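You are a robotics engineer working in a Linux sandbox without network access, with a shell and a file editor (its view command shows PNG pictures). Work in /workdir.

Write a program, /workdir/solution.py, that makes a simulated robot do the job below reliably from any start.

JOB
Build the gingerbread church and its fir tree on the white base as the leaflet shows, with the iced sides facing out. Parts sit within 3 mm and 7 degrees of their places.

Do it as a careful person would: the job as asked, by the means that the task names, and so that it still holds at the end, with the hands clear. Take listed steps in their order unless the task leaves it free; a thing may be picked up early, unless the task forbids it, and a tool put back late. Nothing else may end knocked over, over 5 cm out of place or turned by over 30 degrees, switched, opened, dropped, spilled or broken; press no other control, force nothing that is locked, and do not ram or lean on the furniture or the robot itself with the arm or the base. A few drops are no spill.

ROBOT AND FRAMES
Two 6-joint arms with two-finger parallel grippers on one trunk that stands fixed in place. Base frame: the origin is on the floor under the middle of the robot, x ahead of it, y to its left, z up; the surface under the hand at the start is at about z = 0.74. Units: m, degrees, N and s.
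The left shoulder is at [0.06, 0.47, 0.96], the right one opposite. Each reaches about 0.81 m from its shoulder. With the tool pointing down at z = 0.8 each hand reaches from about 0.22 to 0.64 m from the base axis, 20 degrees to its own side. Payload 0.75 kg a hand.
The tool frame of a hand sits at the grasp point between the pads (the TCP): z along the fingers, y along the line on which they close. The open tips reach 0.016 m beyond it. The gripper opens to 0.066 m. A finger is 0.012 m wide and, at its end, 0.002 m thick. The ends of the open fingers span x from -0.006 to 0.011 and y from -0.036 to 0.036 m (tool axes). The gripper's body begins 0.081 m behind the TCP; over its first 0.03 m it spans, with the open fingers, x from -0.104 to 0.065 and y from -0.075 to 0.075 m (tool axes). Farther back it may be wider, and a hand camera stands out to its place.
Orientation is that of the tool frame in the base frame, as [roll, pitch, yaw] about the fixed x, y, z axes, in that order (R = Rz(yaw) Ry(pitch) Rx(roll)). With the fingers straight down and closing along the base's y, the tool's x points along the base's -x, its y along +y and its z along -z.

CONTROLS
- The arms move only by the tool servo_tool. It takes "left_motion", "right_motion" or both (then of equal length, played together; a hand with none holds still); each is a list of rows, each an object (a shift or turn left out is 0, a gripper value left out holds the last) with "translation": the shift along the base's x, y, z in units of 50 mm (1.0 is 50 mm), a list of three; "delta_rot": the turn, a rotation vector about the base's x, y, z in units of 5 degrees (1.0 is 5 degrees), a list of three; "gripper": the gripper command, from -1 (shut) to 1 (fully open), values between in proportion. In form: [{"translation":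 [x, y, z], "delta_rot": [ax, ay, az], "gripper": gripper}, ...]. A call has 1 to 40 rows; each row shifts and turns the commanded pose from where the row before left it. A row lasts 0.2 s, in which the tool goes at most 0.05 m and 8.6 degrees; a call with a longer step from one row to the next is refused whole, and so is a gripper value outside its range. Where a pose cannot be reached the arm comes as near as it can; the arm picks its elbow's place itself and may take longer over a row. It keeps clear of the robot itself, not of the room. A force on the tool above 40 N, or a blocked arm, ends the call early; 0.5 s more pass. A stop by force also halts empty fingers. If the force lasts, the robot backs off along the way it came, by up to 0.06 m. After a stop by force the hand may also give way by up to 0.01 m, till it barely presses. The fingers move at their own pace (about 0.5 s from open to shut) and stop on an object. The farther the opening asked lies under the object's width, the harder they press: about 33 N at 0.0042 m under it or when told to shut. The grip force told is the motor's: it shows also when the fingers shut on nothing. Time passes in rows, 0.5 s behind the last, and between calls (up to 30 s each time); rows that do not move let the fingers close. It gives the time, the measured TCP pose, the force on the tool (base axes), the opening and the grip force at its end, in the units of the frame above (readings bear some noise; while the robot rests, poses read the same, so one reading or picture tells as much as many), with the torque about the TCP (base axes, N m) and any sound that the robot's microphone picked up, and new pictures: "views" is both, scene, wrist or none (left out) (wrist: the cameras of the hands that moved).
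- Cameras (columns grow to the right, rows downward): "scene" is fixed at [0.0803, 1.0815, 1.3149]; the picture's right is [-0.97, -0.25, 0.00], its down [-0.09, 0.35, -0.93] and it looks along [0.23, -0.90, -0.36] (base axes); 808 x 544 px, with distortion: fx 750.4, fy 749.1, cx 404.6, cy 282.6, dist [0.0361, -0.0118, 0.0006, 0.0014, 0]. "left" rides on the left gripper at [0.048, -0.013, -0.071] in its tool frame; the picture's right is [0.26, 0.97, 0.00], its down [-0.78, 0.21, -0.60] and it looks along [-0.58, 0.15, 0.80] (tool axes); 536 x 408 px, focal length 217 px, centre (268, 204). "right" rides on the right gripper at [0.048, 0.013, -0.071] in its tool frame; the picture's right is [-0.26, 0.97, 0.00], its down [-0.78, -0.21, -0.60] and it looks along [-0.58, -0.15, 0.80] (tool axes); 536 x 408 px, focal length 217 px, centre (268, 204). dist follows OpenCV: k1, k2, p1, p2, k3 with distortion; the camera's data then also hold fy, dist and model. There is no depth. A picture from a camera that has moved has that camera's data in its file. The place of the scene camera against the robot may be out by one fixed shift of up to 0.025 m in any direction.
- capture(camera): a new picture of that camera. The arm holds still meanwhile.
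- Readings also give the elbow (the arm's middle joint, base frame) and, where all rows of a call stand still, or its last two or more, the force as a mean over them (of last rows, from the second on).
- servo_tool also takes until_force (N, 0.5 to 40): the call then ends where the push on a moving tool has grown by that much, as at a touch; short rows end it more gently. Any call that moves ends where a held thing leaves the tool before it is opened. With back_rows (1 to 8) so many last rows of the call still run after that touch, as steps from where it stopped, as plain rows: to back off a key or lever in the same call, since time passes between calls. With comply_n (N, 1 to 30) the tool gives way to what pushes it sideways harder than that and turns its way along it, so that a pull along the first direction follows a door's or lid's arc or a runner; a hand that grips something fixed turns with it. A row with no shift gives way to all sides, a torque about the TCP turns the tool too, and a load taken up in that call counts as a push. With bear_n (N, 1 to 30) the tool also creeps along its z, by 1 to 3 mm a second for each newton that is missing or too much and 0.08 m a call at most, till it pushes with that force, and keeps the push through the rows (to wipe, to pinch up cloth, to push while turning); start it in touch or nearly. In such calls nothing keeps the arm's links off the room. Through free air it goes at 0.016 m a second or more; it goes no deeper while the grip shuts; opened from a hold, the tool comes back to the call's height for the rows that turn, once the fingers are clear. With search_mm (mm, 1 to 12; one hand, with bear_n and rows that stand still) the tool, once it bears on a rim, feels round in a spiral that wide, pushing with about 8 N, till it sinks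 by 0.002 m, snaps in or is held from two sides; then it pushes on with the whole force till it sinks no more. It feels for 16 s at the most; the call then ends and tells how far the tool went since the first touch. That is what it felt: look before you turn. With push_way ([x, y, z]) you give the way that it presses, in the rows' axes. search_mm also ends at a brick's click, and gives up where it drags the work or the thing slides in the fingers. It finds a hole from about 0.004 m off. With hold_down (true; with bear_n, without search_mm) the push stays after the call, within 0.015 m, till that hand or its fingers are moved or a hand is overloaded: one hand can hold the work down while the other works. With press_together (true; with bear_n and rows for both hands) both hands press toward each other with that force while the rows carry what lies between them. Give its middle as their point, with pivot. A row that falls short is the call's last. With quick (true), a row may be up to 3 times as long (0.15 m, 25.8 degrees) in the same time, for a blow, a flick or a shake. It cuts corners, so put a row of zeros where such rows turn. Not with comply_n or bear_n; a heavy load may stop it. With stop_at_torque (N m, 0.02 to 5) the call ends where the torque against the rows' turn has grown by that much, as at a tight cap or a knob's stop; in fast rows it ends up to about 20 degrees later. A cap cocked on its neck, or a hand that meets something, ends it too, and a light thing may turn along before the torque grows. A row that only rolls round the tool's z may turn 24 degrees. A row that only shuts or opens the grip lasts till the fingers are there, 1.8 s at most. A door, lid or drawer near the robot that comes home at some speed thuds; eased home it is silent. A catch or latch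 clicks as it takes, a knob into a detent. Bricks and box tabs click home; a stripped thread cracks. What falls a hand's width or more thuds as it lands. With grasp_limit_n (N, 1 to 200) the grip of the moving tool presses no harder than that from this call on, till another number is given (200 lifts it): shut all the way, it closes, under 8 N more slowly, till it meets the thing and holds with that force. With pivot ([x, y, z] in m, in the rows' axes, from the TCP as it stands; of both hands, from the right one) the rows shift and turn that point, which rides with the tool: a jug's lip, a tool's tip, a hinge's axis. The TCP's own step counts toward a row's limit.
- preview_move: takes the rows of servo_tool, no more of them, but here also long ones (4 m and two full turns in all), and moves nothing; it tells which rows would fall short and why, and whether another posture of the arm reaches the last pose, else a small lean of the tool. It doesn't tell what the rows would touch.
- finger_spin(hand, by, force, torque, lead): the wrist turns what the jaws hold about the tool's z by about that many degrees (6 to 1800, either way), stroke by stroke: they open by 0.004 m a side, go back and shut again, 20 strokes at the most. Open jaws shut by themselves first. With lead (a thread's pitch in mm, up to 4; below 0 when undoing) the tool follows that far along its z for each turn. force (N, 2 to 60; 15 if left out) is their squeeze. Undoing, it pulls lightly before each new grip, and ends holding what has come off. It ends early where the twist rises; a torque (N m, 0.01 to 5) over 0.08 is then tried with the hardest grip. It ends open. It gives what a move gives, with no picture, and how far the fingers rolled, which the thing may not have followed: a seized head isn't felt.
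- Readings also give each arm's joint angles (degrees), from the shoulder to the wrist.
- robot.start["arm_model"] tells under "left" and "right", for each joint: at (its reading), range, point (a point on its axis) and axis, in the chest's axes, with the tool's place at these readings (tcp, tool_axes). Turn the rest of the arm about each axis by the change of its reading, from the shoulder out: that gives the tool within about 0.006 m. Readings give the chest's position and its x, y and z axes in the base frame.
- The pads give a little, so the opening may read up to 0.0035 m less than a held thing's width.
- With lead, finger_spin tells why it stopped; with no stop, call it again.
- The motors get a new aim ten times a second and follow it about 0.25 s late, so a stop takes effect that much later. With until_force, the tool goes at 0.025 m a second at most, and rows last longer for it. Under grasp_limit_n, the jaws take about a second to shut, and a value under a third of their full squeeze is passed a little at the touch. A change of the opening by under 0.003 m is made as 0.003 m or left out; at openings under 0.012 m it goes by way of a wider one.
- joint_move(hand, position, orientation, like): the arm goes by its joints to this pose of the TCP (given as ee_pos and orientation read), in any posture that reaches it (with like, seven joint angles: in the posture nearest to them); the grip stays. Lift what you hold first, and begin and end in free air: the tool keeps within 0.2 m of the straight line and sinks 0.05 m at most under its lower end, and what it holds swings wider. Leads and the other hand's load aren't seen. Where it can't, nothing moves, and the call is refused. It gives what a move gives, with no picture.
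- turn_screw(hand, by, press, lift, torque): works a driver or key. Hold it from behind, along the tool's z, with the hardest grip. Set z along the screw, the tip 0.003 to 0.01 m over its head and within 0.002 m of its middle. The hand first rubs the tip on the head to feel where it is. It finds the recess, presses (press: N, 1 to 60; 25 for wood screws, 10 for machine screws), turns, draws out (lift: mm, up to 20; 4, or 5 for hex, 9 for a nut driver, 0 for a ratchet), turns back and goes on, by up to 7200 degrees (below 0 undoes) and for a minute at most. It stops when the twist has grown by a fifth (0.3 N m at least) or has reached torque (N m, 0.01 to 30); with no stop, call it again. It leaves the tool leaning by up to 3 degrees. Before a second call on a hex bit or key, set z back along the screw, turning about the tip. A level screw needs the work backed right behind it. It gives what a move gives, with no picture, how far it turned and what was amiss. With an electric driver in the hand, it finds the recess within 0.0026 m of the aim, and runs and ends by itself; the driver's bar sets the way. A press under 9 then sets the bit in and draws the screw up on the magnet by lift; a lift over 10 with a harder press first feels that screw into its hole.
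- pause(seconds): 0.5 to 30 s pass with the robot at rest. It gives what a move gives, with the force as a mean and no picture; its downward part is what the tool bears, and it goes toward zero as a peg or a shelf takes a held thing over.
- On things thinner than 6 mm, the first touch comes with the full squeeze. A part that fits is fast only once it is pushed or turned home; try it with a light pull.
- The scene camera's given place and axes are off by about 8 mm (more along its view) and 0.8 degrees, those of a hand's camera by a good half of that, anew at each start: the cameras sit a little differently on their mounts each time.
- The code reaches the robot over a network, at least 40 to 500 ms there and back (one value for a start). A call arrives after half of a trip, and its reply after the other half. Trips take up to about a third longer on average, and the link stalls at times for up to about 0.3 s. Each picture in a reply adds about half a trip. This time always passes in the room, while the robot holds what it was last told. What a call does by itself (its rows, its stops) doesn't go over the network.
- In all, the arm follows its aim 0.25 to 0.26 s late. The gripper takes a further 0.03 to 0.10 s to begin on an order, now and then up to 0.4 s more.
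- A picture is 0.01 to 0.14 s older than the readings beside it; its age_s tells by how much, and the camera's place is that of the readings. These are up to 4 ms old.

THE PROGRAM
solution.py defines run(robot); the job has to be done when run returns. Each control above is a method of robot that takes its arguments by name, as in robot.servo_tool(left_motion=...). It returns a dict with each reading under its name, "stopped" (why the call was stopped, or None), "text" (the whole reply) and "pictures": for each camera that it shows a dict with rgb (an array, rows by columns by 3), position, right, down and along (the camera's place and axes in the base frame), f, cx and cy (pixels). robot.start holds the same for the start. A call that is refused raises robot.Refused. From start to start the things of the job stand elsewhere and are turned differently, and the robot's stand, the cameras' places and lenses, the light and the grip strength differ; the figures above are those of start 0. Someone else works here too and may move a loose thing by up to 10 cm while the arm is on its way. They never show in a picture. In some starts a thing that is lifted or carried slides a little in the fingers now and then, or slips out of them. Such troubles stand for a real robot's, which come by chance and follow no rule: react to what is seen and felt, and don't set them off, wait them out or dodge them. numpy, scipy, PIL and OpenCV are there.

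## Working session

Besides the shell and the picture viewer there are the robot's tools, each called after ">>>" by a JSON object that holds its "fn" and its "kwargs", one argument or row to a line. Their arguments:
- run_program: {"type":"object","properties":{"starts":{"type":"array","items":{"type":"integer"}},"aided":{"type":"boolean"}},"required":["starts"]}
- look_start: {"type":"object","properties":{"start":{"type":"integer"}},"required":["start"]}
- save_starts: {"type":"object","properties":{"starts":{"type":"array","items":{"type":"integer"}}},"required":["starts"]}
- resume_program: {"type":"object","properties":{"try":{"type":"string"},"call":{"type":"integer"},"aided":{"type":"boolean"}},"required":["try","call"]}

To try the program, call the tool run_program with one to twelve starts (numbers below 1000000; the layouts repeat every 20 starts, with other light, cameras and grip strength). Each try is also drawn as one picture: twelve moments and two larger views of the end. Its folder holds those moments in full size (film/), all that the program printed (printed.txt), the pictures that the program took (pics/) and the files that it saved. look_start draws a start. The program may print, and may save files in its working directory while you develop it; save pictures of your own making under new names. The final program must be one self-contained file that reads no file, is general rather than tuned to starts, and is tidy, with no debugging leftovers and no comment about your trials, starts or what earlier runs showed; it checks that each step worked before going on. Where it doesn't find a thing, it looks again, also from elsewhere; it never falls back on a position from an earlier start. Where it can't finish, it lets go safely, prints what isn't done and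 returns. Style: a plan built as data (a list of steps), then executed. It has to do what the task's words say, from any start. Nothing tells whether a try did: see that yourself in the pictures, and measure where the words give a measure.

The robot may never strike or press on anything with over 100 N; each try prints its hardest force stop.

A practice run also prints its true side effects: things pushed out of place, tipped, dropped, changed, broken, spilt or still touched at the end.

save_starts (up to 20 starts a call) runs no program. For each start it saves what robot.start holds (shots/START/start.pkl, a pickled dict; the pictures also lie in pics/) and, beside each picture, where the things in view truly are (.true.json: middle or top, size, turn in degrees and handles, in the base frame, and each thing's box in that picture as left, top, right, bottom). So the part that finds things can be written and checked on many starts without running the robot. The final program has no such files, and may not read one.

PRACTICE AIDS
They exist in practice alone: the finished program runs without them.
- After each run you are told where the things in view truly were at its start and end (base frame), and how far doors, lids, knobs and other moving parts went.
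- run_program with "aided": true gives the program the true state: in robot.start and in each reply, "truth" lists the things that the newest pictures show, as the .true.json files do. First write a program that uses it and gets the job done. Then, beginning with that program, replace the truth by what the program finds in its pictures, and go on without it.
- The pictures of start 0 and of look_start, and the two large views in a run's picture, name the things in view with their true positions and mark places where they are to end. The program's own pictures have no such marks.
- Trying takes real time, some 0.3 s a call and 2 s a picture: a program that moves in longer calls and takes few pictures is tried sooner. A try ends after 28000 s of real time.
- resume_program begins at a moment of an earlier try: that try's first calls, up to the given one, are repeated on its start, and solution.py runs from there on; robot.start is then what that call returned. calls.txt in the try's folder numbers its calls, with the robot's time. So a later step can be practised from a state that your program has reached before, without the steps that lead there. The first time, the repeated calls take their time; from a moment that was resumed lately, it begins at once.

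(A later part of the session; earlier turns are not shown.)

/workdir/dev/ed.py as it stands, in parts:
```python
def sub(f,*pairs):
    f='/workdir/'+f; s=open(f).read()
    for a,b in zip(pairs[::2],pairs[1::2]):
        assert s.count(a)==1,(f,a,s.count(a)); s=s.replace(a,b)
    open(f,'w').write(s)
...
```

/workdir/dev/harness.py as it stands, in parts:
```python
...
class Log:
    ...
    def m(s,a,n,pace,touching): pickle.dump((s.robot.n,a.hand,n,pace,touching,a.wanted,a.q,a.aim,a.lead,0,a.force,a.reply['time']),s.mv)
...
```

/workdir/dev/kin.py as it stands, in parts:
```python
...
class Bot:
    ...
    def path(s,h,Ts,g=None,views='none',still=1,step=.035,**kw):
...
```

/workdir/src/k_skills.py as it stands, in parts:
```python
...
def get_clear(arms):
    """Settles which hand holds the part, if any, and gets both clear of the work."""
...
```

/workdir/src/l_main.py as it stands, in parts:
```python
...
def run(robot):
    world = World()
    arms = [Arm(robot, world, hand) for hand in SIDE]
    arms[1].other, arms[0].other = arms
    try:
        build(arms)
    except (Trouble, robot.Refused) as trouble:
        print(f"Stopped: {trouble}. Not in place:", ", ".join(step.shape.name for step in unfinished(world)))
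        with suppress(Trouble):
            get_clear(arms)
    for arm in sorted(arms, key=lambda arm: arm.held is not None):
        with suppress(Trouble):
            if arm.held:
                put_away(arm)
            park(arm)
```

View /tmp/m.png

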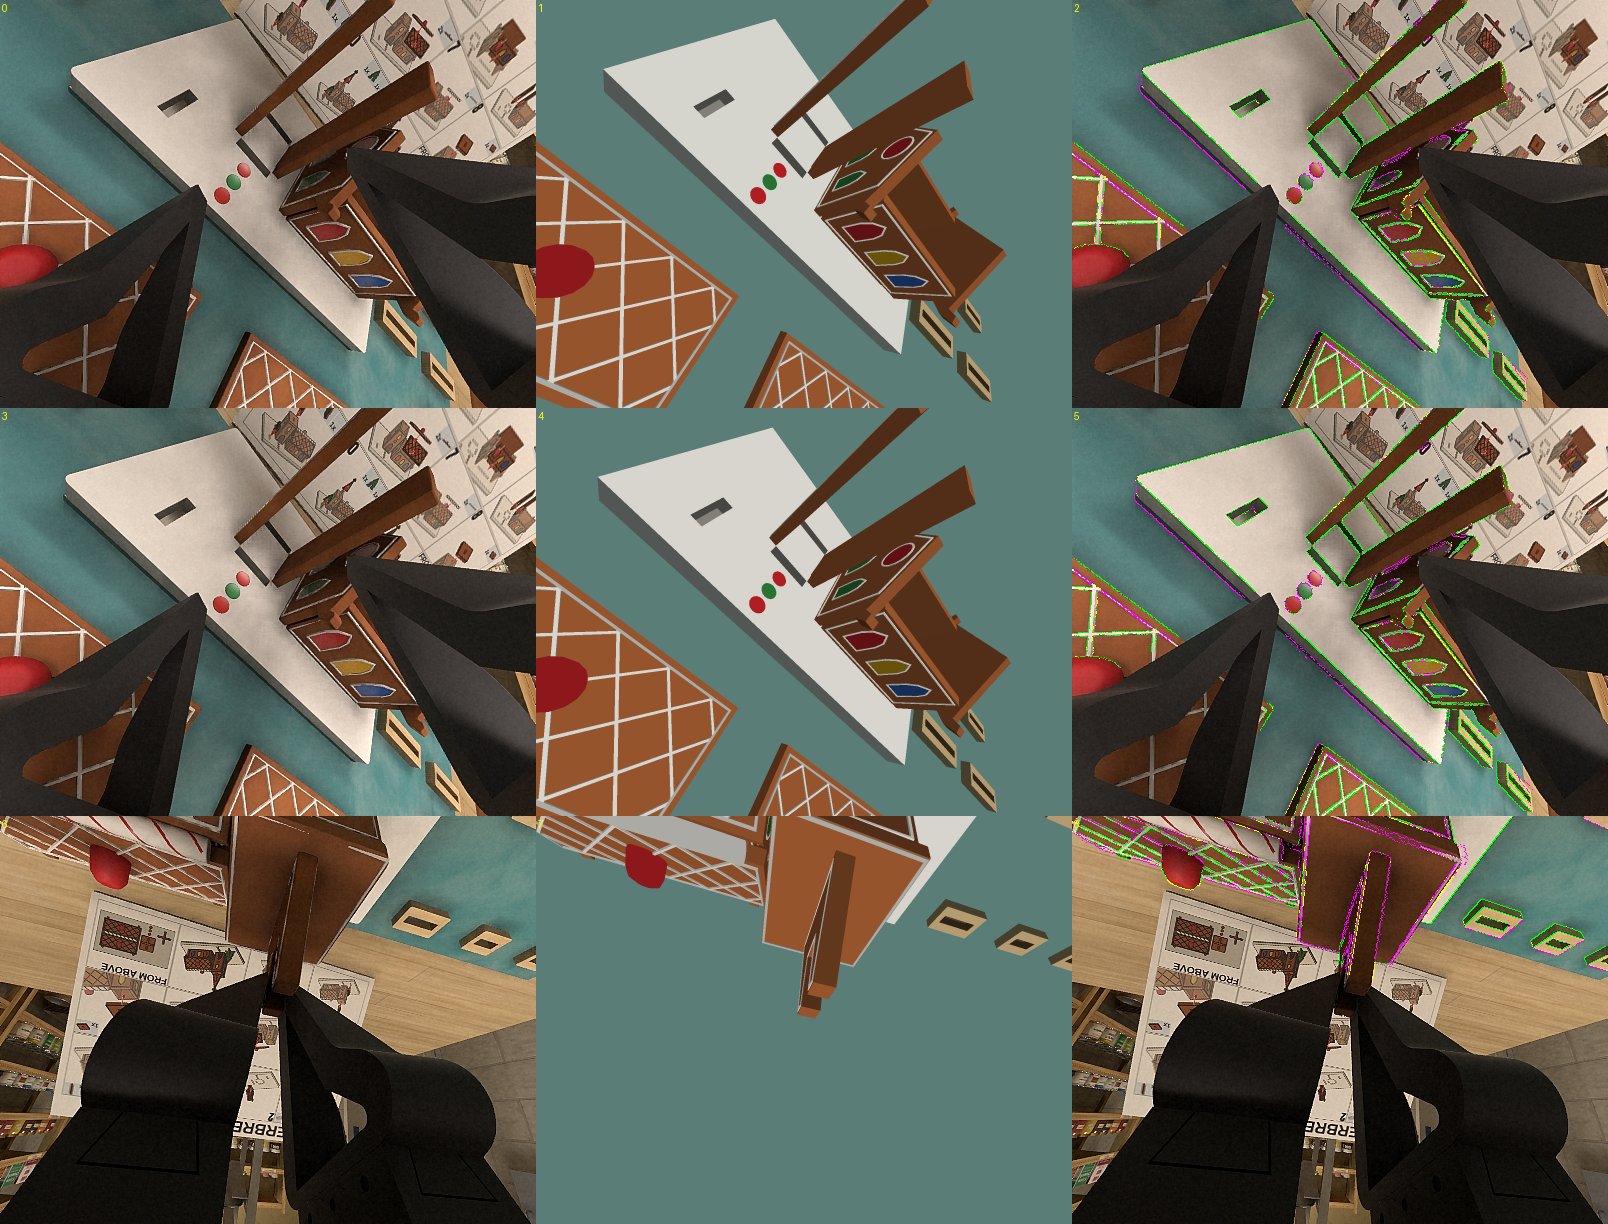

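```bash
cd /workdir && python - <<'E'
import sys; sys.path.insert(0,'dev')
from ed import sub
sub('src/l_main.py','''        with suppress(Trouble):
            get_clear(arms)''','''        with suppress(Trouble, robot.Refused):
            get_clear(arms)''','''        with suppress(Trouble):
            if arm.held:''','''        with suppress(Trouble, robot.Refused):
            if arm.held:''')
E
python dev/build.py && cp solution.py /tmp/solution_039.py && sed -n 1,40p solution.py && echo ... && grep -nE "truth|open\(|pickle|DEV|HOOK|note\(|sys\.path|sleep|trial|earlier|\.said" solution.py; python -m pyflakes solution.py 2>&1 | head; cd /tmp && python -c "
import importlib.util as u; s=u.spec_from_file_location('s','/workdir/solution.py'); m=u.module_from_spec(s); s.loader.exec_module(m); print(len(m.PLAN),'steps')"; grep -n "print(" /workdir/solution.py
```

```text
2361 lines; long: [] []
"""Builds the gingerbread church and its fir tree with two soft arms.

The hand cameras are fitted to a drawn model of the kit; one Kalman filter turns those fits into the poses of
all parts and into corrections of both arms. PLAN, at the end, lists the steps; each is planned, carried out
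and checked by sight, and tried again after a mishap.
"""

from collections import namedtuple
from contextlib import suppress
from copy import copy
from functools import cache, partial
from itertools import islice, product

import cv2
import numpy as np
from scipy.spatial import Delaunay, KDTree
from scipy.spatial.distance import cdist
from scipy.spatial.transform import Rotation

cv2.setNumThreads(1)

# ---------------------------------------------------------------- geometry
# Lengths are in millimetres and angles in radians; a pose is a 4 x 4 matrix.

DEG = np.pi / 180
UP = np.array([0.0, 0.0, 1.0])


def about(axis, angle):
    """Rotation matrices about a coordinate axis, for one angle or many."""
    i, j = (axis + 1) % 3, (axis + 2) % 3
    out = np.zeros(np.shape(angle) + (3, 3))
    out[..., axis, axis] = 1
    out[..., i, i] = out[..., j, j] = np.cos(angle)
    out[..., j, i], out[..., i, j] = np.sin(angle), -np.sin(angle)
    return out


rx, ry, rz = (partial(about, axis) for axis in range(3))

...
1692:    trial, shape = World(), guess.thing.shape
1695:            trial.add(thing.shape, None, thing.pose, spread(0.2, 0.02))
1696:    count = len(trial.things)
1697:    trial.missing.append(Thing(trial, shape, None, guess.place, spread(1, 1)))
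1698:    set_out(guess._replace(thing=trial.missing[0]))
1701:        owner = Drawing(shot.view.lens.scaled(0.25), camera_of(shot), bodies(trial.things), 1).owner
1707:            camera = Frame(trial, None, camera_of(shot), play)
1709:            trial.fit(view, camera, WIDE if shape is not BASE else WIDER[:2] + WIDER)
1710:            found += sum(thing.match * thing.edges for thing in trial.things[count:])
1711:            due += sum(thing.edges for thing in trial.things[count:])
1712:            coloured += trial.things[-1].area * (trial.things[-1].alike - 0.5)
1713:    place = trial.things[count].pose @ at(0, 0, shape.raised if guess.stand else 0)
1852:def search(arms, spots, earlier=()):
1854:    world, shots = arms[0].world, list(earlier)
python3.13: No module named pyflakes
16 steps
1645:def footprint(shape, place, origin, size):
1658:        inside = np.max([footprint(own, at(0, 0, 0, yaw), -half * CELL, (2 * half + 1,) * 2)
1797:            settled |= footprint(thing.shape, thing.pose, GROUND[0, 0], cover.shape)
2131:            print(f"Mishap: {slip} at its place.")
2341:            print(f"Mishap: {trouble}.")
2354:        print(f"Stopped: {trouble}. Not in place:", ", ".join(step.shape.name for step in unfinished(world)))
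```

>>> {"fn": "run_program", "kwargs": {
  "starts": [101,102,103,105,107,108,110,112,114,116,117,119]
}}

```text
start 101: the program ran to its end; ended at 1109 s after 441 calls; force stops 0; side effects: none; picture: runs/039_start101/film.png
truly, at the start (base frame, m): gingerbread gable wall middle [0.48, -0.17, 0.802], turned -90.0 degrees; gingerbread gable wall middle [0.48, -0.315, 0.802], turned -90.0 degrees; gingerbread long wall middle [0.39, -0.185, 0.785], turned -90.0 degrees; gingerbread long wall middle [0.39, -0.325, 0.785], turned -90.0 degrees; gingerbread narrow tower wall middle [0.48, 0.44, 0.813], turned -90.0 degrees; gingerbread narrow tower wall middle [0.48, 0.355, 0.813], turned -90.0 degrees; gingerbread wide tower wall middle [0.48, 0.265, 0.813], turned -90.0 degrees; gingerbread wide tower wall middle [0.375, 0.425, 0.813], turned -90.0 degrees; gingerbread spire foot middle [0.375, 0.27, 0.779], turned -90.0 degrees; gingerbread spire top middle [0.375, 0.345, 0.804], turned -90.0 degrees; gingerbread fir tree foot middle [0.265, 0.31, 0.777], turned -90.0 degrees; gingerbread fir tree top middle [0.265, 0.41, 0.787], turned -90.0 degrees; gingerbread roof middle [0.25, -0.05, 0.762], turned -90.0 degrees; gingerbread roof middle [0.25, 0.14, 0.762], turned -90.0 degrees; peppermint stick middle [0.245, -0.28, 0.763], turned -90.0 degrees; gingerbread tower lid middle [0.331, -0.229, 0.757], turned 100.0 degrees
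truly, at the end (base frame, m): gingerbread gable wall middle [0.411, -0.069, 0.808], turned 0.0 degrees; gingerbread gable wall middle [0.411, 0.053, 0.808], turned 180.0 degrees; gingerbread long wall middle [0.369, -0.008, 0.791], turned -90.0 degrees; gingerbread narrow tower wall middle [0.411, 0.123, 0.819], turned -180.0 degrees; gingerbread wide tower wall middle [0.384, 0.1, 0.82], turned -90.0 degrees; gingerbread wide tower wall middle [0.436, 0.1, 0.819], turned 90.0 degrees; gingerbread spire foot middle [0.41, 0.1, 0.912], turned 180.0 degrees; gingerbread spire top middle [0.41, 0.1, 0.946], turned 90.0 degrees; gingerbread fir tree foot middle [0.365, 0.162, 0.783], turned -180.0 degrees; gingerbread fir tree top middle [0.365, 0.162, 0.805], turned 91.0 degrees; gingerbread roof middle [0.376, -0.007, 0.85], turned -90.0 degrees; gingerbread roof middle [0.446, -0.008, 0.85], turned 90.0 degrees; peppermint stick middle [0.411, -0.008, 0.867], turned 90.0 degrees; gingerbread tower lid middle [0.41, 0.1, 0.884], turned -90.0 degrees

start 102: the program ran to its end; ended at 1041 s after 378 calls; force stops 0; side effects: none; picture: runs/039_start102/film.png
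truly, at the start (base frame, m): gingerbread gable wall middle [0.53, -0.17, 0.802], turned -90.0 degrees; gingerbread gable wall middle [0.53, -0.315, 0.802], turned -90.0 degrees; gingerbread long wall middle [0.44, -0.185, 0.785], turned -90.0 degrees; gingerbread long wall middle [0.44, -0.325, 0.785], turned -90.0 degrees; gingerbread narrow tower wall middle [0.53, 0.44, 0.813], turned -90.0 degrees; gingerbread narrow tower wall middle [0.53, 0.355, 0.813], turned -90.0 degrees; gingerbread wide tower wall middle [0.53, 0.265, 0.813], turned -90.0 degrees; gingerbread wide tower wall middle [0.425, 0.425, 0.813], turned -90.0 degrees; gingerbread spire foot middle [0.425, 0.27, 0.779], turned -90.0 degrees; gingerbread spire top middle [0.425, 0.345, 0.804], turned -90.0 degrees; gingerbread fir tree foot middle [0.315, 0.31, 0.777], turned -90.0 degrees; gingerbread fir tree top middle [0.315, 0.41, 0.787], turned -90.0 degrees; gingerbread roof middle [0.3, -0.05, 0.762], turned -90.0 degrees; gingerbread roof middle [0.3, 0.14, 0.762], turned -90.0 degrees; peppermint stick middle [0.295, -0.28, 0.763], turned -90.0 degrees; gingerbread tower lid middle [0.345, -0.34, 0.757], turned 174.0 degrees
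truly, at the end (base frame, m): gingerbread gable wall middle [0.461, -0.069, 0.808], turned 0.0 degrees; gingerbread gable wall middle [0.46, 0.053, 0.808], turned -180.0 degrees; gingerbread long wall middle [0.419, -0.008, 0.791], turned -90.0 degrees; gingerbread narrow tower wall middle [0.461, 0.077, 0.819], turned 1.0 degrees; gingerbread narrow tower wall middle [0.46, 0.123, 0.819], turned -180.0 degrees; gingerbread wide tower wall middle [0.434, 0.1, 0.819], turned -90.0 degrees; gingerbread wide tower wall middle [0.487, 0.1, 0.82], turned 90.0 degrees; gingerbread spire foot middle [0.459, 0.1, 0.912], turned -180.0 degrees; gingerbread spire top middle [0.46, 0.1, 0.945], turned 90.0 degrees; gingerbread fir tree foot middle [0.415, 0.162, 0.783], turned -180.0 degrees; gingerbread fir tree top middle [0.414, 0.161, 0.805], turned 90.0 degrees; gingerbread roof middle [0.496, -0.008, 0.85], turned -90.0 degrees; gingerbread roof middle [0.426, -0.009, 0.85], turned 90.0 degrees; peppermint stick middle [0.461, -0.009, 0.867], turned 90.0 degrees; gingerbread tower lid middle [0.46, 0.099, 0.884], turned 90.0 degrees

start 103: the program ran to its end; ended at 1033 s after 381 calls; force stops 0; side effects: none; picture: runs/039_start103/film.png
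truly, at the start (base frame, m): gingerbread gable wall middle [0.53, -0.32, 0.802], turned -90.0 degrees; gingerbread gable wall middle [0.53, -0.465, 0.802], turned -90.0 degrees; gingerbread long wall middle [0.44, -0.335, 0.785], turned -90.0 degrees; gingerbread long wall middle [0.44, -0.475, 0.785], turned -90.0 degrees; gingerbread narrow tower wall middle [0.53, 0.29, 0.813], turned -90.0 degrees; gingerbread narrow tower wall middle [0.53, 0.205, 0.813], turned -90.0 degrees; gingerbread wide tower wall middle [0.53, 0.115, 0.813], turned -90.0 degrees; gingerbread wide tower wall middle [0.425, 0.275, 0.813], turned -90.0 degrees; gingerbread spire foot middle [0.425, 0.12, 0.779], turned -90.0 degrees; gingerbread spire top middle [0.425, 0.195, 0.804], turned -90.0 degrees; gingerbread fir tree foot middle [0.315, 0.16, 0.777], turned -90.0 degrees; gingerbread fir tree top middle [0.315, 0.26, 0.787], turned -90.0 degrees; gingerbread roof middle [0.3, -0.2, 0.762], turned -90.0 degrees; gingerbread roof middle [0.3, -0.01, 0.762], turned -90.0 degrees; peppermint stick middle [0.295, -0.43, 0.763], turned -90.0 degrees; gingerbread tower lid middle [0.37, -0.452, 0.757], turned -167.0 degrees
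truly, at the end (base frame, m): gingerbread gable wall middle [0.46, -0.219, 0.808], turned 0.0 degrees; gingerbread gable wall middle [0.461, -0.097, 0.808], turned 180.0 degrees; gingerbread long wall middle [0.419, -0.158, 0.791], turned -90.0 degrees; gingerbread narrow tower wall middle [0.46, -0.073, 0.819], turned -1.0 degrees; gingerbread narrow tower wall middle [0.46, -0.027, 0.819], turned -180.0 degrees; gingerbread wide tower wall middle [0.434, -0.05, 0.819], turned -90.0 degrees; gingerbread wide tower wall middle [0.486, -0.05, 0.819], turned 90.0 degrees; gingerbread spire foot middle [0.46, -0.05, 0.912], turned 0.0 degrees; gingerbread spire top middle [0.46, -0.05, 0.946], turned -90.0 degrees; gingerbread fir tree foot middle [0.415, 0.012, 0.783], turned 180.0 degrees; gingerbread fir tree top middle [0.414, 0.011, 0.805], turned 90.0 degrees; gingerbread roof middle [0.496, -0.158, 0.85], turned 90.0 degrees; gingerbread roof middle [0.426, -0.158, 0.85], turned 90.0 degrees; peppermint stick middle [0.461, -0.158, 0.867], turned 90.0 degrees; gingerbread tower lid middle [0.461, -0.05, 0.883], turned 90.0 degrees

start 105: the program ran to its end; ended at 1153 s after 417 calls; force stops 0; side effects: none; picture: runs/039_start105/film.png
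truly, at the start (base frame, m): gingerbread gable wall middle [0.58, -0.22, 0.802], turned -90.0 degrees; gingerbread gable wall middle [0.58, -0.365, 0.802], turned -90.0 degrees; gingerbread long wall middle [0.49, -0.235, 0.785], turned -90.0 degrees; gingerbread long wall middle [0.49, -0.375, 0.785], turned -90.0 degrees; gingerbread narrow tower wall middle [0.58, 0.39, 0.813], turned -90.0 degrees; gingerbread narrow tower wall middle [0.58, 0.305, 0.813], turned -90.0 degrees; gingerbread wide tower wall middle [0.58, 0.215, 0.813], turned -90.0 degrees; gingerbread wide tower wall middle [0.475, 0.375, 0.813], turned -90.0 degrees; gingerbread spire foot middle [0.475, 0.22, 0.779], turned -90.0 degrees; gingerbread spire top middle [0.475, 0.295, 0.804], turned -90.0 degrees; gingerbread fir tree foot middle [0.365, 0.26, 0.777], turned -90.0 degrees; gingerbread fir tree top middle [0.365, 0.36, 0.787], turned -90.0 degrees; gingerbread roof middle [0.35, -0.1, 0.762], turned -90.0 degrees; gingerbread roof middle [0.35, 0.09, 0.762], turned -90.0 degrees; peppermint stick middle [0.345, -0.33, 0.763], turned -90.0 degrees; gingerbread tower lid middle [0.408, -0.316, 0.757], turned -141.0 degrees
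truly, at the end (base frame, m): gingerbread gable wall middle [0.511, -0.119, 0.808], turned 0.0 degrees; gingerbread gable wall middle [0.511, 0.003, 0.808], turned -180.0 degrees; gingerbread long wall middle [0.47, -0.057, 0.791], turned -90.0 degrees; gingerbread narrow tower wall middle [0.511, 0.027, 0.819], turned 0.0 degrees; gingerbread narrow tower wall middle [0.51, 0.073, 0.819], turned 180.0 degrees; gingerbread wide tower wall middle [0.484, 0.05, 0.819], turned -90.0 degrees; gingerbread wide tower wall middle [0.536, 0.05, 0.819], turned 90.0 degrees; gingerbread spire foot middle [0.51, 0.05, 0.912], turned 180.0 degrees; gingerbread spire top middle [0.51, 0.05, 0.945], turned -90.0 degrees; gingerbread fir tree foot middle [0.465, 0.112, 0.783], turned -180.0 degrees; gingerbread fir tree top middle [0.464, 0.111, 0.805], turned 90.0 degrees; gingerbread roof middle [0.476, -0.057, 0.85], turned -90.0 degrees; gingerbread roof middle [0.546, -0.058, 0.85], turned -90.0 degrees; peppermint stick middle [0.511, -0.057, 0.867], turned 90.0 degrees; gingerbread tower lid middle [0.511, 0.049, 0.883], turned 90.0 degrees
Mishap: the right hand cannot reach there.

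start 107: the program ran to its end; ended at 1002 s after 353 calls; force stops 0; side effects: none; picture: runs/039_start107/film.png
truly, at the start (base frame, m): gingerbread gable wall middle [0.53, -0.17, 0.802], turned -90.0 degrees; gingerbread gable wall middle [0.53, -0.315, 0.802], turned -90.0 degrees; gingerbread long wall middle [0.44, -0.185, 0.785], turned -90.0 degrees; gingerbread long wall middle [0.44, -0.325, 0.785], turned -90.0 degrees; gingerbread narrow tower wall middle [0.53, 0.44, 0.813], turned -90.0 degrees; gingerbread narrow tower wall middle [0.53, 0.355, 0.813], turned -90.0 degrees; gingerbread wide tower wall middle [0.53, 0.265, 0.813], turned -90.0 degrees; gingerbread wide tower wall middle [0.425, 0.425, 0.813], turned -90.0 degrees; gingerbread spire foot middle [0.425, 0.27, 0.779], turned -90.0 degrees; gingerbread spire top middle [0.425, 0.345, 0.804], turned -90.0 degrees; gingerbread fir tree foot middle [0.315, 0.31, 0.777], turned -90.0 degrees; gingerbread fir tree top middle [0.315, 0.41, 0.787], turned -90.0 degrees; gingerbread roof middle [0.3, -0.05, 0.762], turned -90.0 degrees; gingerbread roof middle [0.3, 0.14, 0.762], turned -90.0 degrees; peppermint stick middle [0.295, -0.28, 0.763], turned -90.0 degrees; gingerbread tower lid middle [0.375, -0.183, 0.757], turned -112.0 degrees
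truly, at the end (base frame, m): gingerbread gable wall middle [0.46, -0.069, 0.808], turned 0.0 degrees; gingerbread gable wall middle [0.46, 0.053, 0.808], turned -180.0 degrees; gingerbread long wall middle [0.419, -0.008, 0.791], turned -90.0 degrees; gingerbread narrow tower wall middle [0.461, 0.123, 0.819], turned -180.0 degrees; gingerbread wide tower wall middle [0.434, 0.1, 0.819], turned -90.0 degrees; gingerbread wide tower wall middle [0.486, 0.1, 0.819], turned 90.0 degrees; gingerbread spire foot middle [0.46, 0.1, 0.912], turned -180.0 degrees; gingerbread spire top middle [0.46, 0.1, 0.946], turned 90.0 degrees; gingerbread fir tree foot middle [0.415, 0.162, 0.783], turned 180.0 degrees; gingerbread fir tree top middle [0.415, 0.161, 0.805], turned 91.0 degrees; gingerbread roof middle [0.495, -0.008, 0.85], turned 90.0 degrees; gingerbread roof middle [0.425, -0.007, 0.85], turned 90.0 degrees; peppermint stick middle [0.46, -0.007, 0.867], turned 90.0 degrees; gingerbread tower lid middle [0.461, 0.1, 0.883], turned 90.0 degrees

start 108: the program ran to its end; ended at 960 s after 385 calls; force stops 0; side effects: none; picture: runs/039_start108/film.png
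truly, at the start (base frame, m): gingerbread gable wall middle [0.53, -0.27, 0.802], turned -90.0 degrees; gingerbread gable wall middle [0.53, -0.415, 0.802], turned -90.0 degrees; gingerbread long wall middle [0.44, -0.285, 0.785], turned -90.0 degrees; gingerbread long wall middle [0.44, -0.425, 0.785], turned -90.0 degrees; gingerbread narrow tower wall middle [0.53, 0.34, 0.813], turned -90.0 degrees; gingerbread narrow tower wall middle [0.53, 0.255, 0.813], turned -90.0 degrees; gingerbread wide tower wall middle [0.53, 0.165, 0.813], turned -90.0 degrees; gingerbread wide tower wall middle [0.425, 0.325, 0.813], turned -90.0 degrees; gingerbread spire foot middle [0.425, 0.17, 0.779], turned -90.0 degrees; gingerbread spire top middle [0.425, 0.245, 0.804], turned -90.0 degrees; gingerbread fir tree foot middle [0.315, 0.21, 0.777], turned -90.0 degrees; gingerbread fir tree top middle [0.315, 0.31, 0.787], turned -90.0 degrees; gingerbread roof middle [0.3, -0.15, 0.762], turned -90.0 degrees; gingerbread roof middle [0.3, 0.04, 0.762], turned -90.0 degrees; peppermint stick middle [0.295, -0.38, 0.763], turned -90.0 degrees; gingerbread tower lid middle [0.353, -0.355, 0.757], turned -154.0 degrees
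truly, at the end (base frame, m): gingerbread gable wall middle [0.46, -0.169, 0.808], turned 0.0 degrees; gingerbread gable wall middle [0.46, -0.047, 0.808], turned 180.0 degrees; gingerbread long wall middle [0.419, -0.108, 0.791], turned -90.0 degrees; gingerbread narrow tower wall middle [0.461, -0.023, 0.819], turned 0.0 degrees; gingerbread narrow tower wall middle [0.461, 0.023, 0.819], turned -180.0 degrees; gingerbread wide tower wall middle [0.434, 0.0, 0.82], turned -90.0 degrees; gingerbread wide tower wall middle [0.486, 0.0, 0.819], turned 90.0 degrees; gingerbread spire foot middle [0.46, 0.0, 0.912], turned -180.0 degrees; gingerbread spire top middle [0.46, 0.0, 0.946], turned -90.0 degrees; gingerbread fir tree foot middle [0.416, 0.062, 0.783], turned 180.0 degrees; gingerbread fir tree top middle [0.415, 0.062, 0.805], turned 90.0 degrees; gingerbread roof middle [0.495, -0.109, 0.85], turned 90.0 degrees; gingerbread roof middle [0.425, -0.109, 0.85], turned 90.0 degrees; peppermint stick middle [0.46, -0.108, 0.867], turned 90.0 degrees; gingerbread tower lid middle [0.46, 0.0, 0.884], turned 90.0 degrees

start 110: the program ran to its end; ended at 973 s after 321 calls; force stops 0; side effects: none; picture: runs/039_start110/film.png
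truly, at the start (base frame, m): gingerbread gable wall middle [0.53, -0.27, 0.802], turned -90.0 degrees; gingerbread gable wall middle [0.53, -0.415, 0.802], turned -90.0 degrees; gingerbread long wall middle [0.44, -0.285, 0.785], turned -90.0 degrees; gingerbread long wall middle [0.44, -0.425, 0.785], turned -90.0 degrees; gingerbread narrow tower wall middle [0.53, 0.34, 0.813], turned -90.0 degrees; gingerbread narrow tower wall middle [0.53, 0.255, 0.813], turned -90.0 degrees; gingerbread wide tower wall middle [0.53, 0.165, 0.813], turned -90.0 degrees; gingerbread wide tower wall middle [0.425, 0.325, 0.813], turned -90.0 degrees; gingerbread spire foot middle [0.425, 0.17, 0.779], turned -90.0 degrees; gingerbread spire top middle [0.425, 0.245, 0.804], turned -90.0 degrees; gingerbread fir tree foot middle [0.315, 0.21, 0.777], turned -90.0 degrees; gingerbread fir tree top middle [0.315, 0.31, 0.787], turned -90.0 degrees; gingerbread roof middle [0.3, -0.15, 0.762], turned -90.0 degrees; gingerbread roof middle [0.3, 0.04, 0.762], turned -90.0 degrees; peppermint stick middle [0.295, -0.38, 0.763], turned -90.0 degrees; gingerbread tower lid middle [0.368, -0.316, 0.757], turned 135.0 degrees
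truly, at the end (base frame, m): gingerbread gable wall middle [0.46, -0.169, 0.808], turned 0.0 degrees; gingerbread gable wall middle [0.461, -0.047, 0.808], turned 180.0 degrees; gingerbread long wall middle [0.419, -0.108, 0.791], turned -90.0 degrees; gingerbread narrow tower wall middle [0.461, -0.023, 0.819], turned 0.0 degrees; gingerbread narrow tower wall middle [0.461, 0.023, 0.819], turned -179.0 degrees; gingerbread wide tower wall middle [0.434, -0.001, 0.819], turned -90.0 degrees; gingerbread wide tower wall middle [0.486, -0.001, 0.819], turned 90.0 degrees; gingerbread spire foot middle [0.461, 0.0, 0.912], turned 180.0 degrees; gingerbread spire top middle [0.461, 0.0, 0.946], turned -90.0 degrees; gingerbread fir tree foot middle [0.416, 0.062, 0.783], turned 180.0 degrees; gingerbread fir tree top middle [0.416, 0.061, 0.805], turned 90.0 degrees; gingerbread roof middle [0.495, -0.108, 0.85], turned 90.0 degrees; gingerbread roof middle [0.425, -0.107, 0.85], turned 90.0 degrees; peppermint stick middle [0.46, -0.108, 0.867], turned 90.0 degrees; gingerbread tower lid middle [0.461, -0.001, 0.884], turned -90.0 degrees

start 112: the program ran to its end; ended at 309 s after 95 calls; force stops 0; side effects: none; picture: runs/039_start112/film.png
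truly, at the start (base frame, m): gingerbread gable wall middle [0.53, -0.12, 0.802], turned -90.0 degrees; gingerbread gable wall middle [0.53, -0.265, 0.802], turned -90.0 degrees; gingerbread long wall middle [0.44, -0.135, 0.785], turned -90.0 degrees; gingerbread long wall middle [0.44, -0.275, 0.785], turned -90.0 degrees; gingerbread narrow tower wall middle [0.53, 0.49, 0.813], turned -90.0 degrees; gingerbread narrow tower wall middle [0.53, 0.405, 0.813], turned -90.0 degrees; gingerbread wide tower wall middle [0.53, 0.315, 0.813], turned -90.0 degrees; gingerbread wide tower wall middle [0.425, 0.475, 0.813], turned -90.0 degrees; gingerbread spire foot middle [0.425, 0.32, 0.779], turned -90.0 degrees; gingerbread spire top middle [0.425, 0.395, 0.804], turned -90.0 degrees; gingerbread fir tree foot middle [0.315, 0.36, 0.777], turned -90.0 degrees; gingerbread fir tree top middle [0.315, 0.46, 0.787], turned -90.0 degrees; gingerbread roof middle [0.3, 0.0, 0.762], turned -90.0 degrees; gingerbread roof middle [0.3, 0.19, 0.762], turned -90.0 degrees; peppermint stick middle [0.295, -0.23, 0.763], turned -90.0 degrees; gingerbread tower lid middle [0.363, -0.338, 0.757], turned 70.0 degrees
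truly, at the end (base frame, m): gingerbread gable wall middle [0.46, -0.019, 0.808], turned 0.0 degrees; gingerbread gable wall middle [0.46, 0.103, 0.808], turned 180.0 degrees; gingerbread long wall middle [0.44, -0.135, 0.785], turned -90.0 degrees; gingerbread long wall middle [0.44, -0.276, 0.785], turned -90.0 degrees; gingerbread narrow tower wall middle [0.53, 0.49, 0.813], turned -90.0 degrees; gingerbread narrow tower wall middle [0.53, 0.405, 0.813], turned -90.0 degrees; gingerbread wide tower wall middle [0.53, 0.315, 0.813], turned -90.0 degrees; gingerbread wide tower wall middle [0.425, 0.475, 0.813], turned -90.0 degrees; gingerbread spire foot middle [0.425, 0.32, 0.779], turned -90.0 degrees; gingerbread spire top middle [0.425, 0.395, 0.804], turned -90.0 degrees; gingerbread fir tree foot middle [0.315, 0.36, 0.777], turned -90.0 degrees; gingerbread fir tree top middle [0.315, 0.46, 0.787], turned -90.0 degrees; gingerbread roof middle [0.3, 0.0, 0.762], turned -90.0 degrees; gingerbread roof middle [0.3, 0.19, 0.762], turned -90.0 degrees; peppermint stick middle [0.295, -0.23, 0.763], turned -90.0 degrees; gingerbread tower lid middle [0.363, -0.338, 0.757], turned 70.0 degrees
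Mishap: the left hand cannot get there.
Mishap: the left hand cannot get there.
Mishap: the left hand cannot get there.
Mishap: the left hand cannot get there.
Mishap: the left hand cannot get there.
Mishap: the left hand cannot get there.
Mishap: the left hand cannot get there.
Mishap: the left hand cannot get there.
Stopped: the left hand cannot get there. Not in place: long wall, long wall, narrow tower wall, narrow tower wall, wide tower wall, wide tower wall, roof, roof, peppermint stick, tower lid, fir tree foot, spire foot, fir tree top, spire top

start 114: the program ran to its end; ended at 891 s after 319 calls; force stops 0; side effects: none; picture: runs/039_start114/film.png
truly, at the start (base frame, m): gingerbread gable wall middle [0.48, -0.27, 0.802], turned -90.0 degrees; gingerbread gable wall middle [0.48, -0.415, 0.802], turned -90.0 degrees; gingerbread long wall middle [0.39, -0.285, 0.785], turned -90.0 degrees; gingerbread long wall middle [0.39, -0.425, 0.785], turned -90.0 degrees; gingerbread narrow tower wall middle [0.48, 0.34, 0.813], turned -90.0 degrees; gingerbread narrow tower wall middle [0.48, 0.255, 0.813], turned -90.0 degrees; gingerbread wide tower wall middle [0.48, 0.165, 0.813], turned -90.0 degrees; gingerbread wide tower wall middle [0.375, 0.325, 0.813], turned -90.0 degrees; gingerbread spire foot middle [0.375, 0.17, 0.779], turned -90.0 degrees; gingerbread spire top middle [0.375, 0.245, 0.804], turned -90.0 degrees; gingerbread fir tree foot middle [0.265, 0.21, 0.777], turned -90.0 degrees; gingerbread fir tree top middle [0.265, 0.31, 0.787], turned -90.0 degrees; gingerbread roof middle [0.25, -0.15, 0.762], turned -90.0 degrees; gingerbread roof middle [0.25, 0.04, 0.762], turned -90.0 degrees; peppermint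 stick middle [0.245, -0.38, 0.763], turned -90.0 degrees; gingerbread tower lid middle [0.319, -0.34, 0.757], turned 158.0 degrees
truly, at the end (base frame, m): gingerbread gable wall middle [0.41, -0.169, 0.808], turned 0.0 degrees; gingerbread gable wall middle [0.41, -0.047, 0.808], turned -180.0 degrees; gingerbread long wall middle [0.369, -0.108, 0.791], turned -90.0 degrees; gingerbread narrow tower wall middle [0.411, -0.024, 0.82], turned -1.0 degrees; gingerbread narrow tower wall middle [0.411, 0.023, 0.819], turned 180.0 degrees; gingerbread wide tower wall middle [0.384, 0.0, 0.819], turned -90.0 degrees; gingerbread wide tower wall middle [0.436, 0.0, 0.819], turned 90.0 degrees; gingerbread spire foot middle [0.41, -0.001, 0.912], turned 180.0 degrees; gingerbread spire top middle [0.41, -0.001, 0.946], turned 90.0 degrees; gingerbread fir tree foot middle [0.366, 0.062, 0.783], turned 180.0 degrees; gingerbread fir tree top middle [0.366, 0.061, 0.805], turned 91.0 degrees; gingerbread roof middle [0.445, -0.108, 0.85], turned 90.0 degrees; gingerbread roof middle [0.375, -0.108, 0.85], turned 90.0 degrees; peppermint stick middle [0.41, -0.108, 0.867], turned 90.0 degrees; gingerbread tower lid middle [0.41, -0.001, 0.884], turned -90.0 degrees

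start 116: the program ran to its end; ended at 911 s after 321 calls; force stops 0; side effects: none; picture: runs/039_start116/film.png
truly, at the start (base frame, m): gingerbread gable wall middle [0.48, -0.22, 0.802], turned -90.0 degrees; gingerbread gable wall middle [0.48, -0.365, 0.802], turned -90.0 degrees; gingerbread long wall middle [0.39, -0.235, 0.785], turned -90.0 degrees; gingerbread long wall middle [0.39, -0.375, 0.785], turned -90.0 degrees; gingerbread narrow tower wall middle [0.48, 0.39, 0.813], turned -90.0 degrees; gingerbread narrow tower wall middle [0.48, 0.305, 0.813], turned -90.0 degrees; gingerbread wide tower wall middle [0.48, 0.215, 0.813], turned -90.0 degrees; gingerbread wide tower wall middle [0.375, 0.375, 0.813], turned -90.0 degrees; gingerbread spire foot middle [0.375, 0.22, 0.779], turned -90.0 degrees; gingerbread spire top middle [0.375, 0.295, 0.804], turned -90.0 degrees; gingerbread fir tree foot middle [0.265, 0.26, 0.777], turned -90.0 degrees; gingerbread fir tree top middle [0.265, 0.36, 0.787], turned -90.0 degrees; gingerbread roof middle [0.25, -0.1, 0.762], turned -90.0 degrees; gingerbread roof middle [0.25, 0.09, 0.762], turned -90.0 degrees; peppermint stick middle [0.245, -0.33, 0.763], turned -90.0 degrees; gingerbread tower lid middle [0.325, -0.259, 0.757], turned 37.0 degrees
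truly, at the end (base frame, m): gingerbread gable wall middle [0.41, -0.119, 0.808], turned 0.0 degrees; gingerbread gable wall middle [0.41, 0.003, 0.808], turned 180.0 degrees; gingerbread long wall middle [0.369, -0.058, 0.791], turned -90.0 degrees; gingerbread narrow tower wall middle [0.411, 0.073, 0.819], turned -180.0 degrees; gingerbread wide tower wall middle [0.384, 0.05, 0.819], turned -90.0 degrees; gingerbread wide tower wall middle [0.437, 0.05, 0.819], turned 90.0 degrees; gingerbread spire foot middle [0.41, 0.05, 0.912], turned 180.0 degrees; gingerbread spire top middle [0.41, 0.05, 0.945], turned 90.0 degrees; gingerbread fir tree foot middle [0.366, 0.112, 0.783], turned 180.0 degrees; gingerbread fir tree top middle [0.366, 0.111, 0.805], turned 90.0 degrees; gingerbread roof middle [0.445, -0.059, 0.85], turned 90.0 degrees; gingerbread roof middle [0.375, -0.058, 0.85], turned 90.0 degrees; peppermint stick middle [0.41, -0.058, 0.867], turned 90.0 degrees; gingerbread tower lid middle [0.41, 0.049, 0.883], turned -90.0 degrees

start 117: the program ran to its end; ended at 1084 s after 416 calls; force stops 0; side effects: none; picture: runs/039_start117/film.png
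truly, at the start (base frame, m): gingerbread gable wall middle [0.53, -0.17, 0.802], turned -90.0 degrees; gingerbread gable wall middle [0.53, -0.315, 0.802], turned -90.0 degrees; gingerbread long wall middle [0.44, -0.185, 0.785], turned -90.0 degrees; gingerbread long wall middle [0.44, -0.325, 0.785], turned -90.0 degrees; gingerbread narrow tower wall middle [0.53, 0.44, 0.813], turned -90.0 degrees; gingerbread narrow tower wall middle [0.53, 0.355, 0.813], turned -90.0 degrees; gingerbread wide tower wall middle [0.53, 0.265, 0.813], turned -90.0 degrees; gingerbread wide tower wall middle [0.425, 0.425, 0.813], turned -90.0 degrees; gingerbread spire foot middle [0.425, 0.27, 0.779], turned -90.0 degrees; gingerbread spire top middle [0.425, 0.345, 0.804], turned -90.0 degrees; gingerbread fir tree foot middle [0.315, 0.31, 0.777], turned -90.0 degrees; gingerbread fir tree top middle [0.315, 0.41, 0.787], turned -90.0 degrees; gingerbread roof middle [0.3, -0.05, 0.762], turned -90.0 degrees; gingerbread roof middle [0.3, 0.14, 0.762], turned -90.0 degrees; peppermint stick middle [0.295, -0.28, 0.763], turned -90.0 degrees; gingerbread tower lid middle [0.35, -0.238, 0.757], turned 4.0 degrees
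truly, at the end (base frame, m): gingerbread gable wall middle [0.46, -0.069, 0.808], turned 0.0 degrees; gingerbread gable wall middle [0.46, 0.053, 0.808], turned -180.0 degrees; gingerbread long wall middle [0.419, -0.009, 0.791], turned -90.0 degrees; gingerbread narrow tower wall middle [0.461, 0.123, 0.819], turned -180.0 degrees; gingerbread wide tower wall middle [0.434, 0.1, 0.819], turned -90.0 degrees; gingerbread wide tower wall middle [0.486, 0.099, 0.819], turned 90.0 degrees; gingerbread spire foot middle [0.46, 0.099, 0.912], turned -180.0 degrees; gingerbread spire top middle [0.46, 0.099, 0.945], turned 90.0 degrees; gingerbread fir tree foot middle [0.416, 0.161, 0.783], turned 180.0 degrees; gingerbread fir tree top middle [0.415, 0.161, 0.805], turned 90.0 degrees; gingerbread roof middle [0.495, -0.008, 0.85], turned 90.0 degrees; gingerbread roof middle [0.425, -0.008, 0.85], turned 90.0 degrees; peppermint stick middle [0.46, -0.009, 0.867], turned 90.0 degrees; gingerbread tower lid middle [0.461, 0.099, 0.883], turned -90.0 degrees
Mishap: the roof slipped out of the fingers.
Mishap: the fir tree top sits 6 mm and 8 degrees off.
Mishap: the fir tree top sits 5 mm and 5 degrees off.

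start 119: the program ran to its end; ended at 1024 s after 349 calls; force stops 0; side effects: none; picture: runs/039_start119/film.png
truly, at the start (base frame, m): gingerbread gable wall middle [0.58, -0.22, 0.802], turned -90.0 degrees; gingerbread gable wall middle [0.58, -0.365, 0.802], turned -90.0 degrees; gingerbread long wall middle [0.49, -0.235, 0.785], turned -90.0 degrees; gingerbread long wall middle [0.49, -0.375, 0.785], turned -90.0 degrees; gingerbread narrow tower wall middle [0.58, 0.39, 0.813], turned -90.0 degrees; gingerbread narrow tower wall middle [0.58, 0.305, 0.813], turned -90.0 degrees; gingerbread wide tower wall middle [0.58, 0.215, 0.813], turned -90.0 degrees; gingerbread wide tower wall middle [0.475, 0.375, 0.813], turned -90.0 degrees; gingerbread spire foot middle [0.475, 0.22, 0.779], turned -90.0 degrees; gingerbread spire top middle [0.475, 0.295, 0.804], turned -90.0 degrees; gingerbread fir tree foot middle [0.365, 0.26, 0.777], turned -90.0 degrees; gingerbread fir tree top middle [0.365, 0.36, 0.787], turned -90.0 degrees; gingerbread roof middle [0.35, -0.1, 0.762], turned -90.0 degrees; gingerbread roof middle [0.35, 0.09, 0.762], turned -90.0 degrees; peppermint stick middle [0.345, -0.33, 0.763], turned -90.0 degrees; gingerbread tower lid middle [0.422, -0.292, 0.757], turned -29.0 degrees
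truly, at the end (base frame, m): gingerbread gable wall middle [0.511, -0.119, 0.808], turned 0.0 degrees; gingerbread gable wall middle [0.511, 0.003, 0.808], turned -180.0 degrees; gingerbread long wall middle [0.469, -0.058, 0.791], turned -90.0 degrees; gingerbread narrow tower wall middle [0.51, 0.027, 0.819], turned 0.0 degrees; gingerbread narrow tower wall middle [0.51, 0.074, 0.82], turned -179.0 degrees; gingerbread wide tower wall middle [0.484, 0.049, 0.819], turned -90.0 degrees; gingerbread wide tower wall middle [0.536, 0.049, 0.819], turned 90.0 degrees; gingerbread spire foot middle [0.51, 0.049, 0.912], turned -180.0 degrees; gingerbread spire top middle [0.51, 0.049, 0.946], turned -90.0 degrees; gingerbread fir tree foot middle [0.465, 0.112, 0.783], turned 180.0 degrees; gingerbread fir tree top middle [0.465, 0.111, 0.805], turned 91.0 degrees; gingerbread roof middle [0.476, -0.058, 0.85], turned -90.0 degrees; gingerbread roof middle [0.546, -0.058, 0.85], turned -90.0 degrees; peppermint stick middle [0.511, -0.057, 0.867], turned 90.0 degrees; gingerbread tower lid middle [0.51, 0.05, 0.884], turned 90.0 degrees
```

```bash
cd /workdir && grep -n "cannot get there" -B30 -A40 src/i_plan.py | head -150
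```

```text
63-        """For each set of joint angles, how far the arm is from the nearest obstacle (up to 40 mm)."""
64-        middles, radii = arm_balls(self.arm, q, balls)
65-        least = self.from_other(q, balls)
66-        low, high = (middles - radii[:, None]).min(1) - 40, (middles + radii[:, None]).max(1) + 40
67-        for frame, half in self.boxes:
68-            reach = np.abs(frame[:3, :3]) @ half
69-            near = ((frame[:3, 3] + reach > low) & (frame[:3, 3] - reach < high)).all(1)
70-            if near.any():
71-                out = np.abs(apply(inv(frame), middles[near])) - half
72-                apart = np.linalg.norm(np.maximum(out, 0), axis=-1) + np.minimum(out.max(-1), 0)
73-                least[near] = np.minimum(least[near], (apart - radii).min(1))
74-        return least
75-
76-    def hidden(self, eyes, points):
77-        """For each place of a camera, the share of the points that it cannot see."""
78-        rays = eyes[:, None] - points
79-        rays /= np.linalg.norm(rays, axis=-1, keepdims=True)
80-        samples = (points + np.arange(10, 140, 7)[:, None, None, None] * rays).reshape(-1, 3)
81-        blocked = KDTree(self.other[0]).query(samples, distance_upper_bound=12)[0] < 12
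82-        for frame, half in self.boxes:
83-            if norm(frame[:3, 3] - points.mean(0)) < 170 and max(half) < 200:
84-                blocked |= (np.abs(apply(inv(frame), samples)) < half).all(1)
85-        return blocked.reshape(-1, *rays.shape[:2]).any(0).mean(1)
86-
87-
88-def route(arm, goal, opening=None):
89-    """A path of joint angles to the goal that keeps the arm and its load clear of everything."""
90-    balls, obstacles, chance = loaded_balls(arm, opening), Obstacles(arm), np.random.default_rng(0)
91-    end_gaps = obstacles.gaps(np.array([arm.wanted, goal]), balls) - 1.5
92-    if leeway(goal) < -9 or end_gaps[1] < -14:
93:        raise Trouble(f"the {arm.hand} hand cannot get there")
94-    if end_gaps[1] < 0:  # DEV
95-        note("EVENT goal gap", float(end_gaps[1]))  # DEV
96-    rise_and_fold = np.array([[0, -1, 0, 0, 1, 0], [0, -1, 1.6, 0, -0.6, 0]]) * DEG
97-    paths = [[arm.wanted, goal]]
98-    for size in np.linspace(3, 45, 500):
99-        shares = np.abs(chance.normal(0, 0.12, (2, 1))) * [[1], [-1]] + [[0], [1]]
100-        vias = arm.wanted + shares * (goal - arm.wanted) + chance.uniform(0, size, (2, 2)) @ rise_and_fold
101-        vias = np.clip(vias + chance.normal(0, 0.12 * size * DEG, (2, 6)), LOWEST + 4 * DEG, HIGHEST - 4 * DEG)
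102-        paths.append([arm.wanted, *vias, goal])
103-    best = (-np.inf, None)
104-    for path in paths:
105-        for shift, turn in ((60, 30), (12, 6)):
106-            q = between(path, shift, turn)
107-            tips = chain(arm.hand, np.vstack([arm.wanted, goal, q]))[0][:, :3, 3]
108-            needed = np.minimum(ROOM, (end_gaps + 0.25 * cdist(tips[2:], tips[:2])).min(1))
109-            spare = (obstacles.gaps(q, balls) - needed).min()
110-            if spare <= best[0]:
111-                break
112-        else:
113-            best = (spare, path[1:])
114-            if spare >= 0:
115-                break
116-    if best[0] < -8:
117-        raise Trouble(f"there is no free way for the {arm.hand} arm")
118-    return best[1]
119-
120-
121-def make_room(arm, q):
122-    """Parks the other arm if it is empty and in the way of these joint angles."""
123-    if not arm.other.held and Obstacles(arm).from_other(q, hand_balls(WIDEST)).min() < (40 if arm.held else 25):
124-        park(arm.other)
125-
126-
127-def travel(arm, tool, opening=None, look=None):
128-    """Goes to a pose by a free way."""
129-    goal = arm.joints_for(tool)
130-    make_room(arm, between([arm.wanted, goal], 40, 20))
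131-    arm.move(route(arm, goal, opening), opening, look)
132-
133-
```

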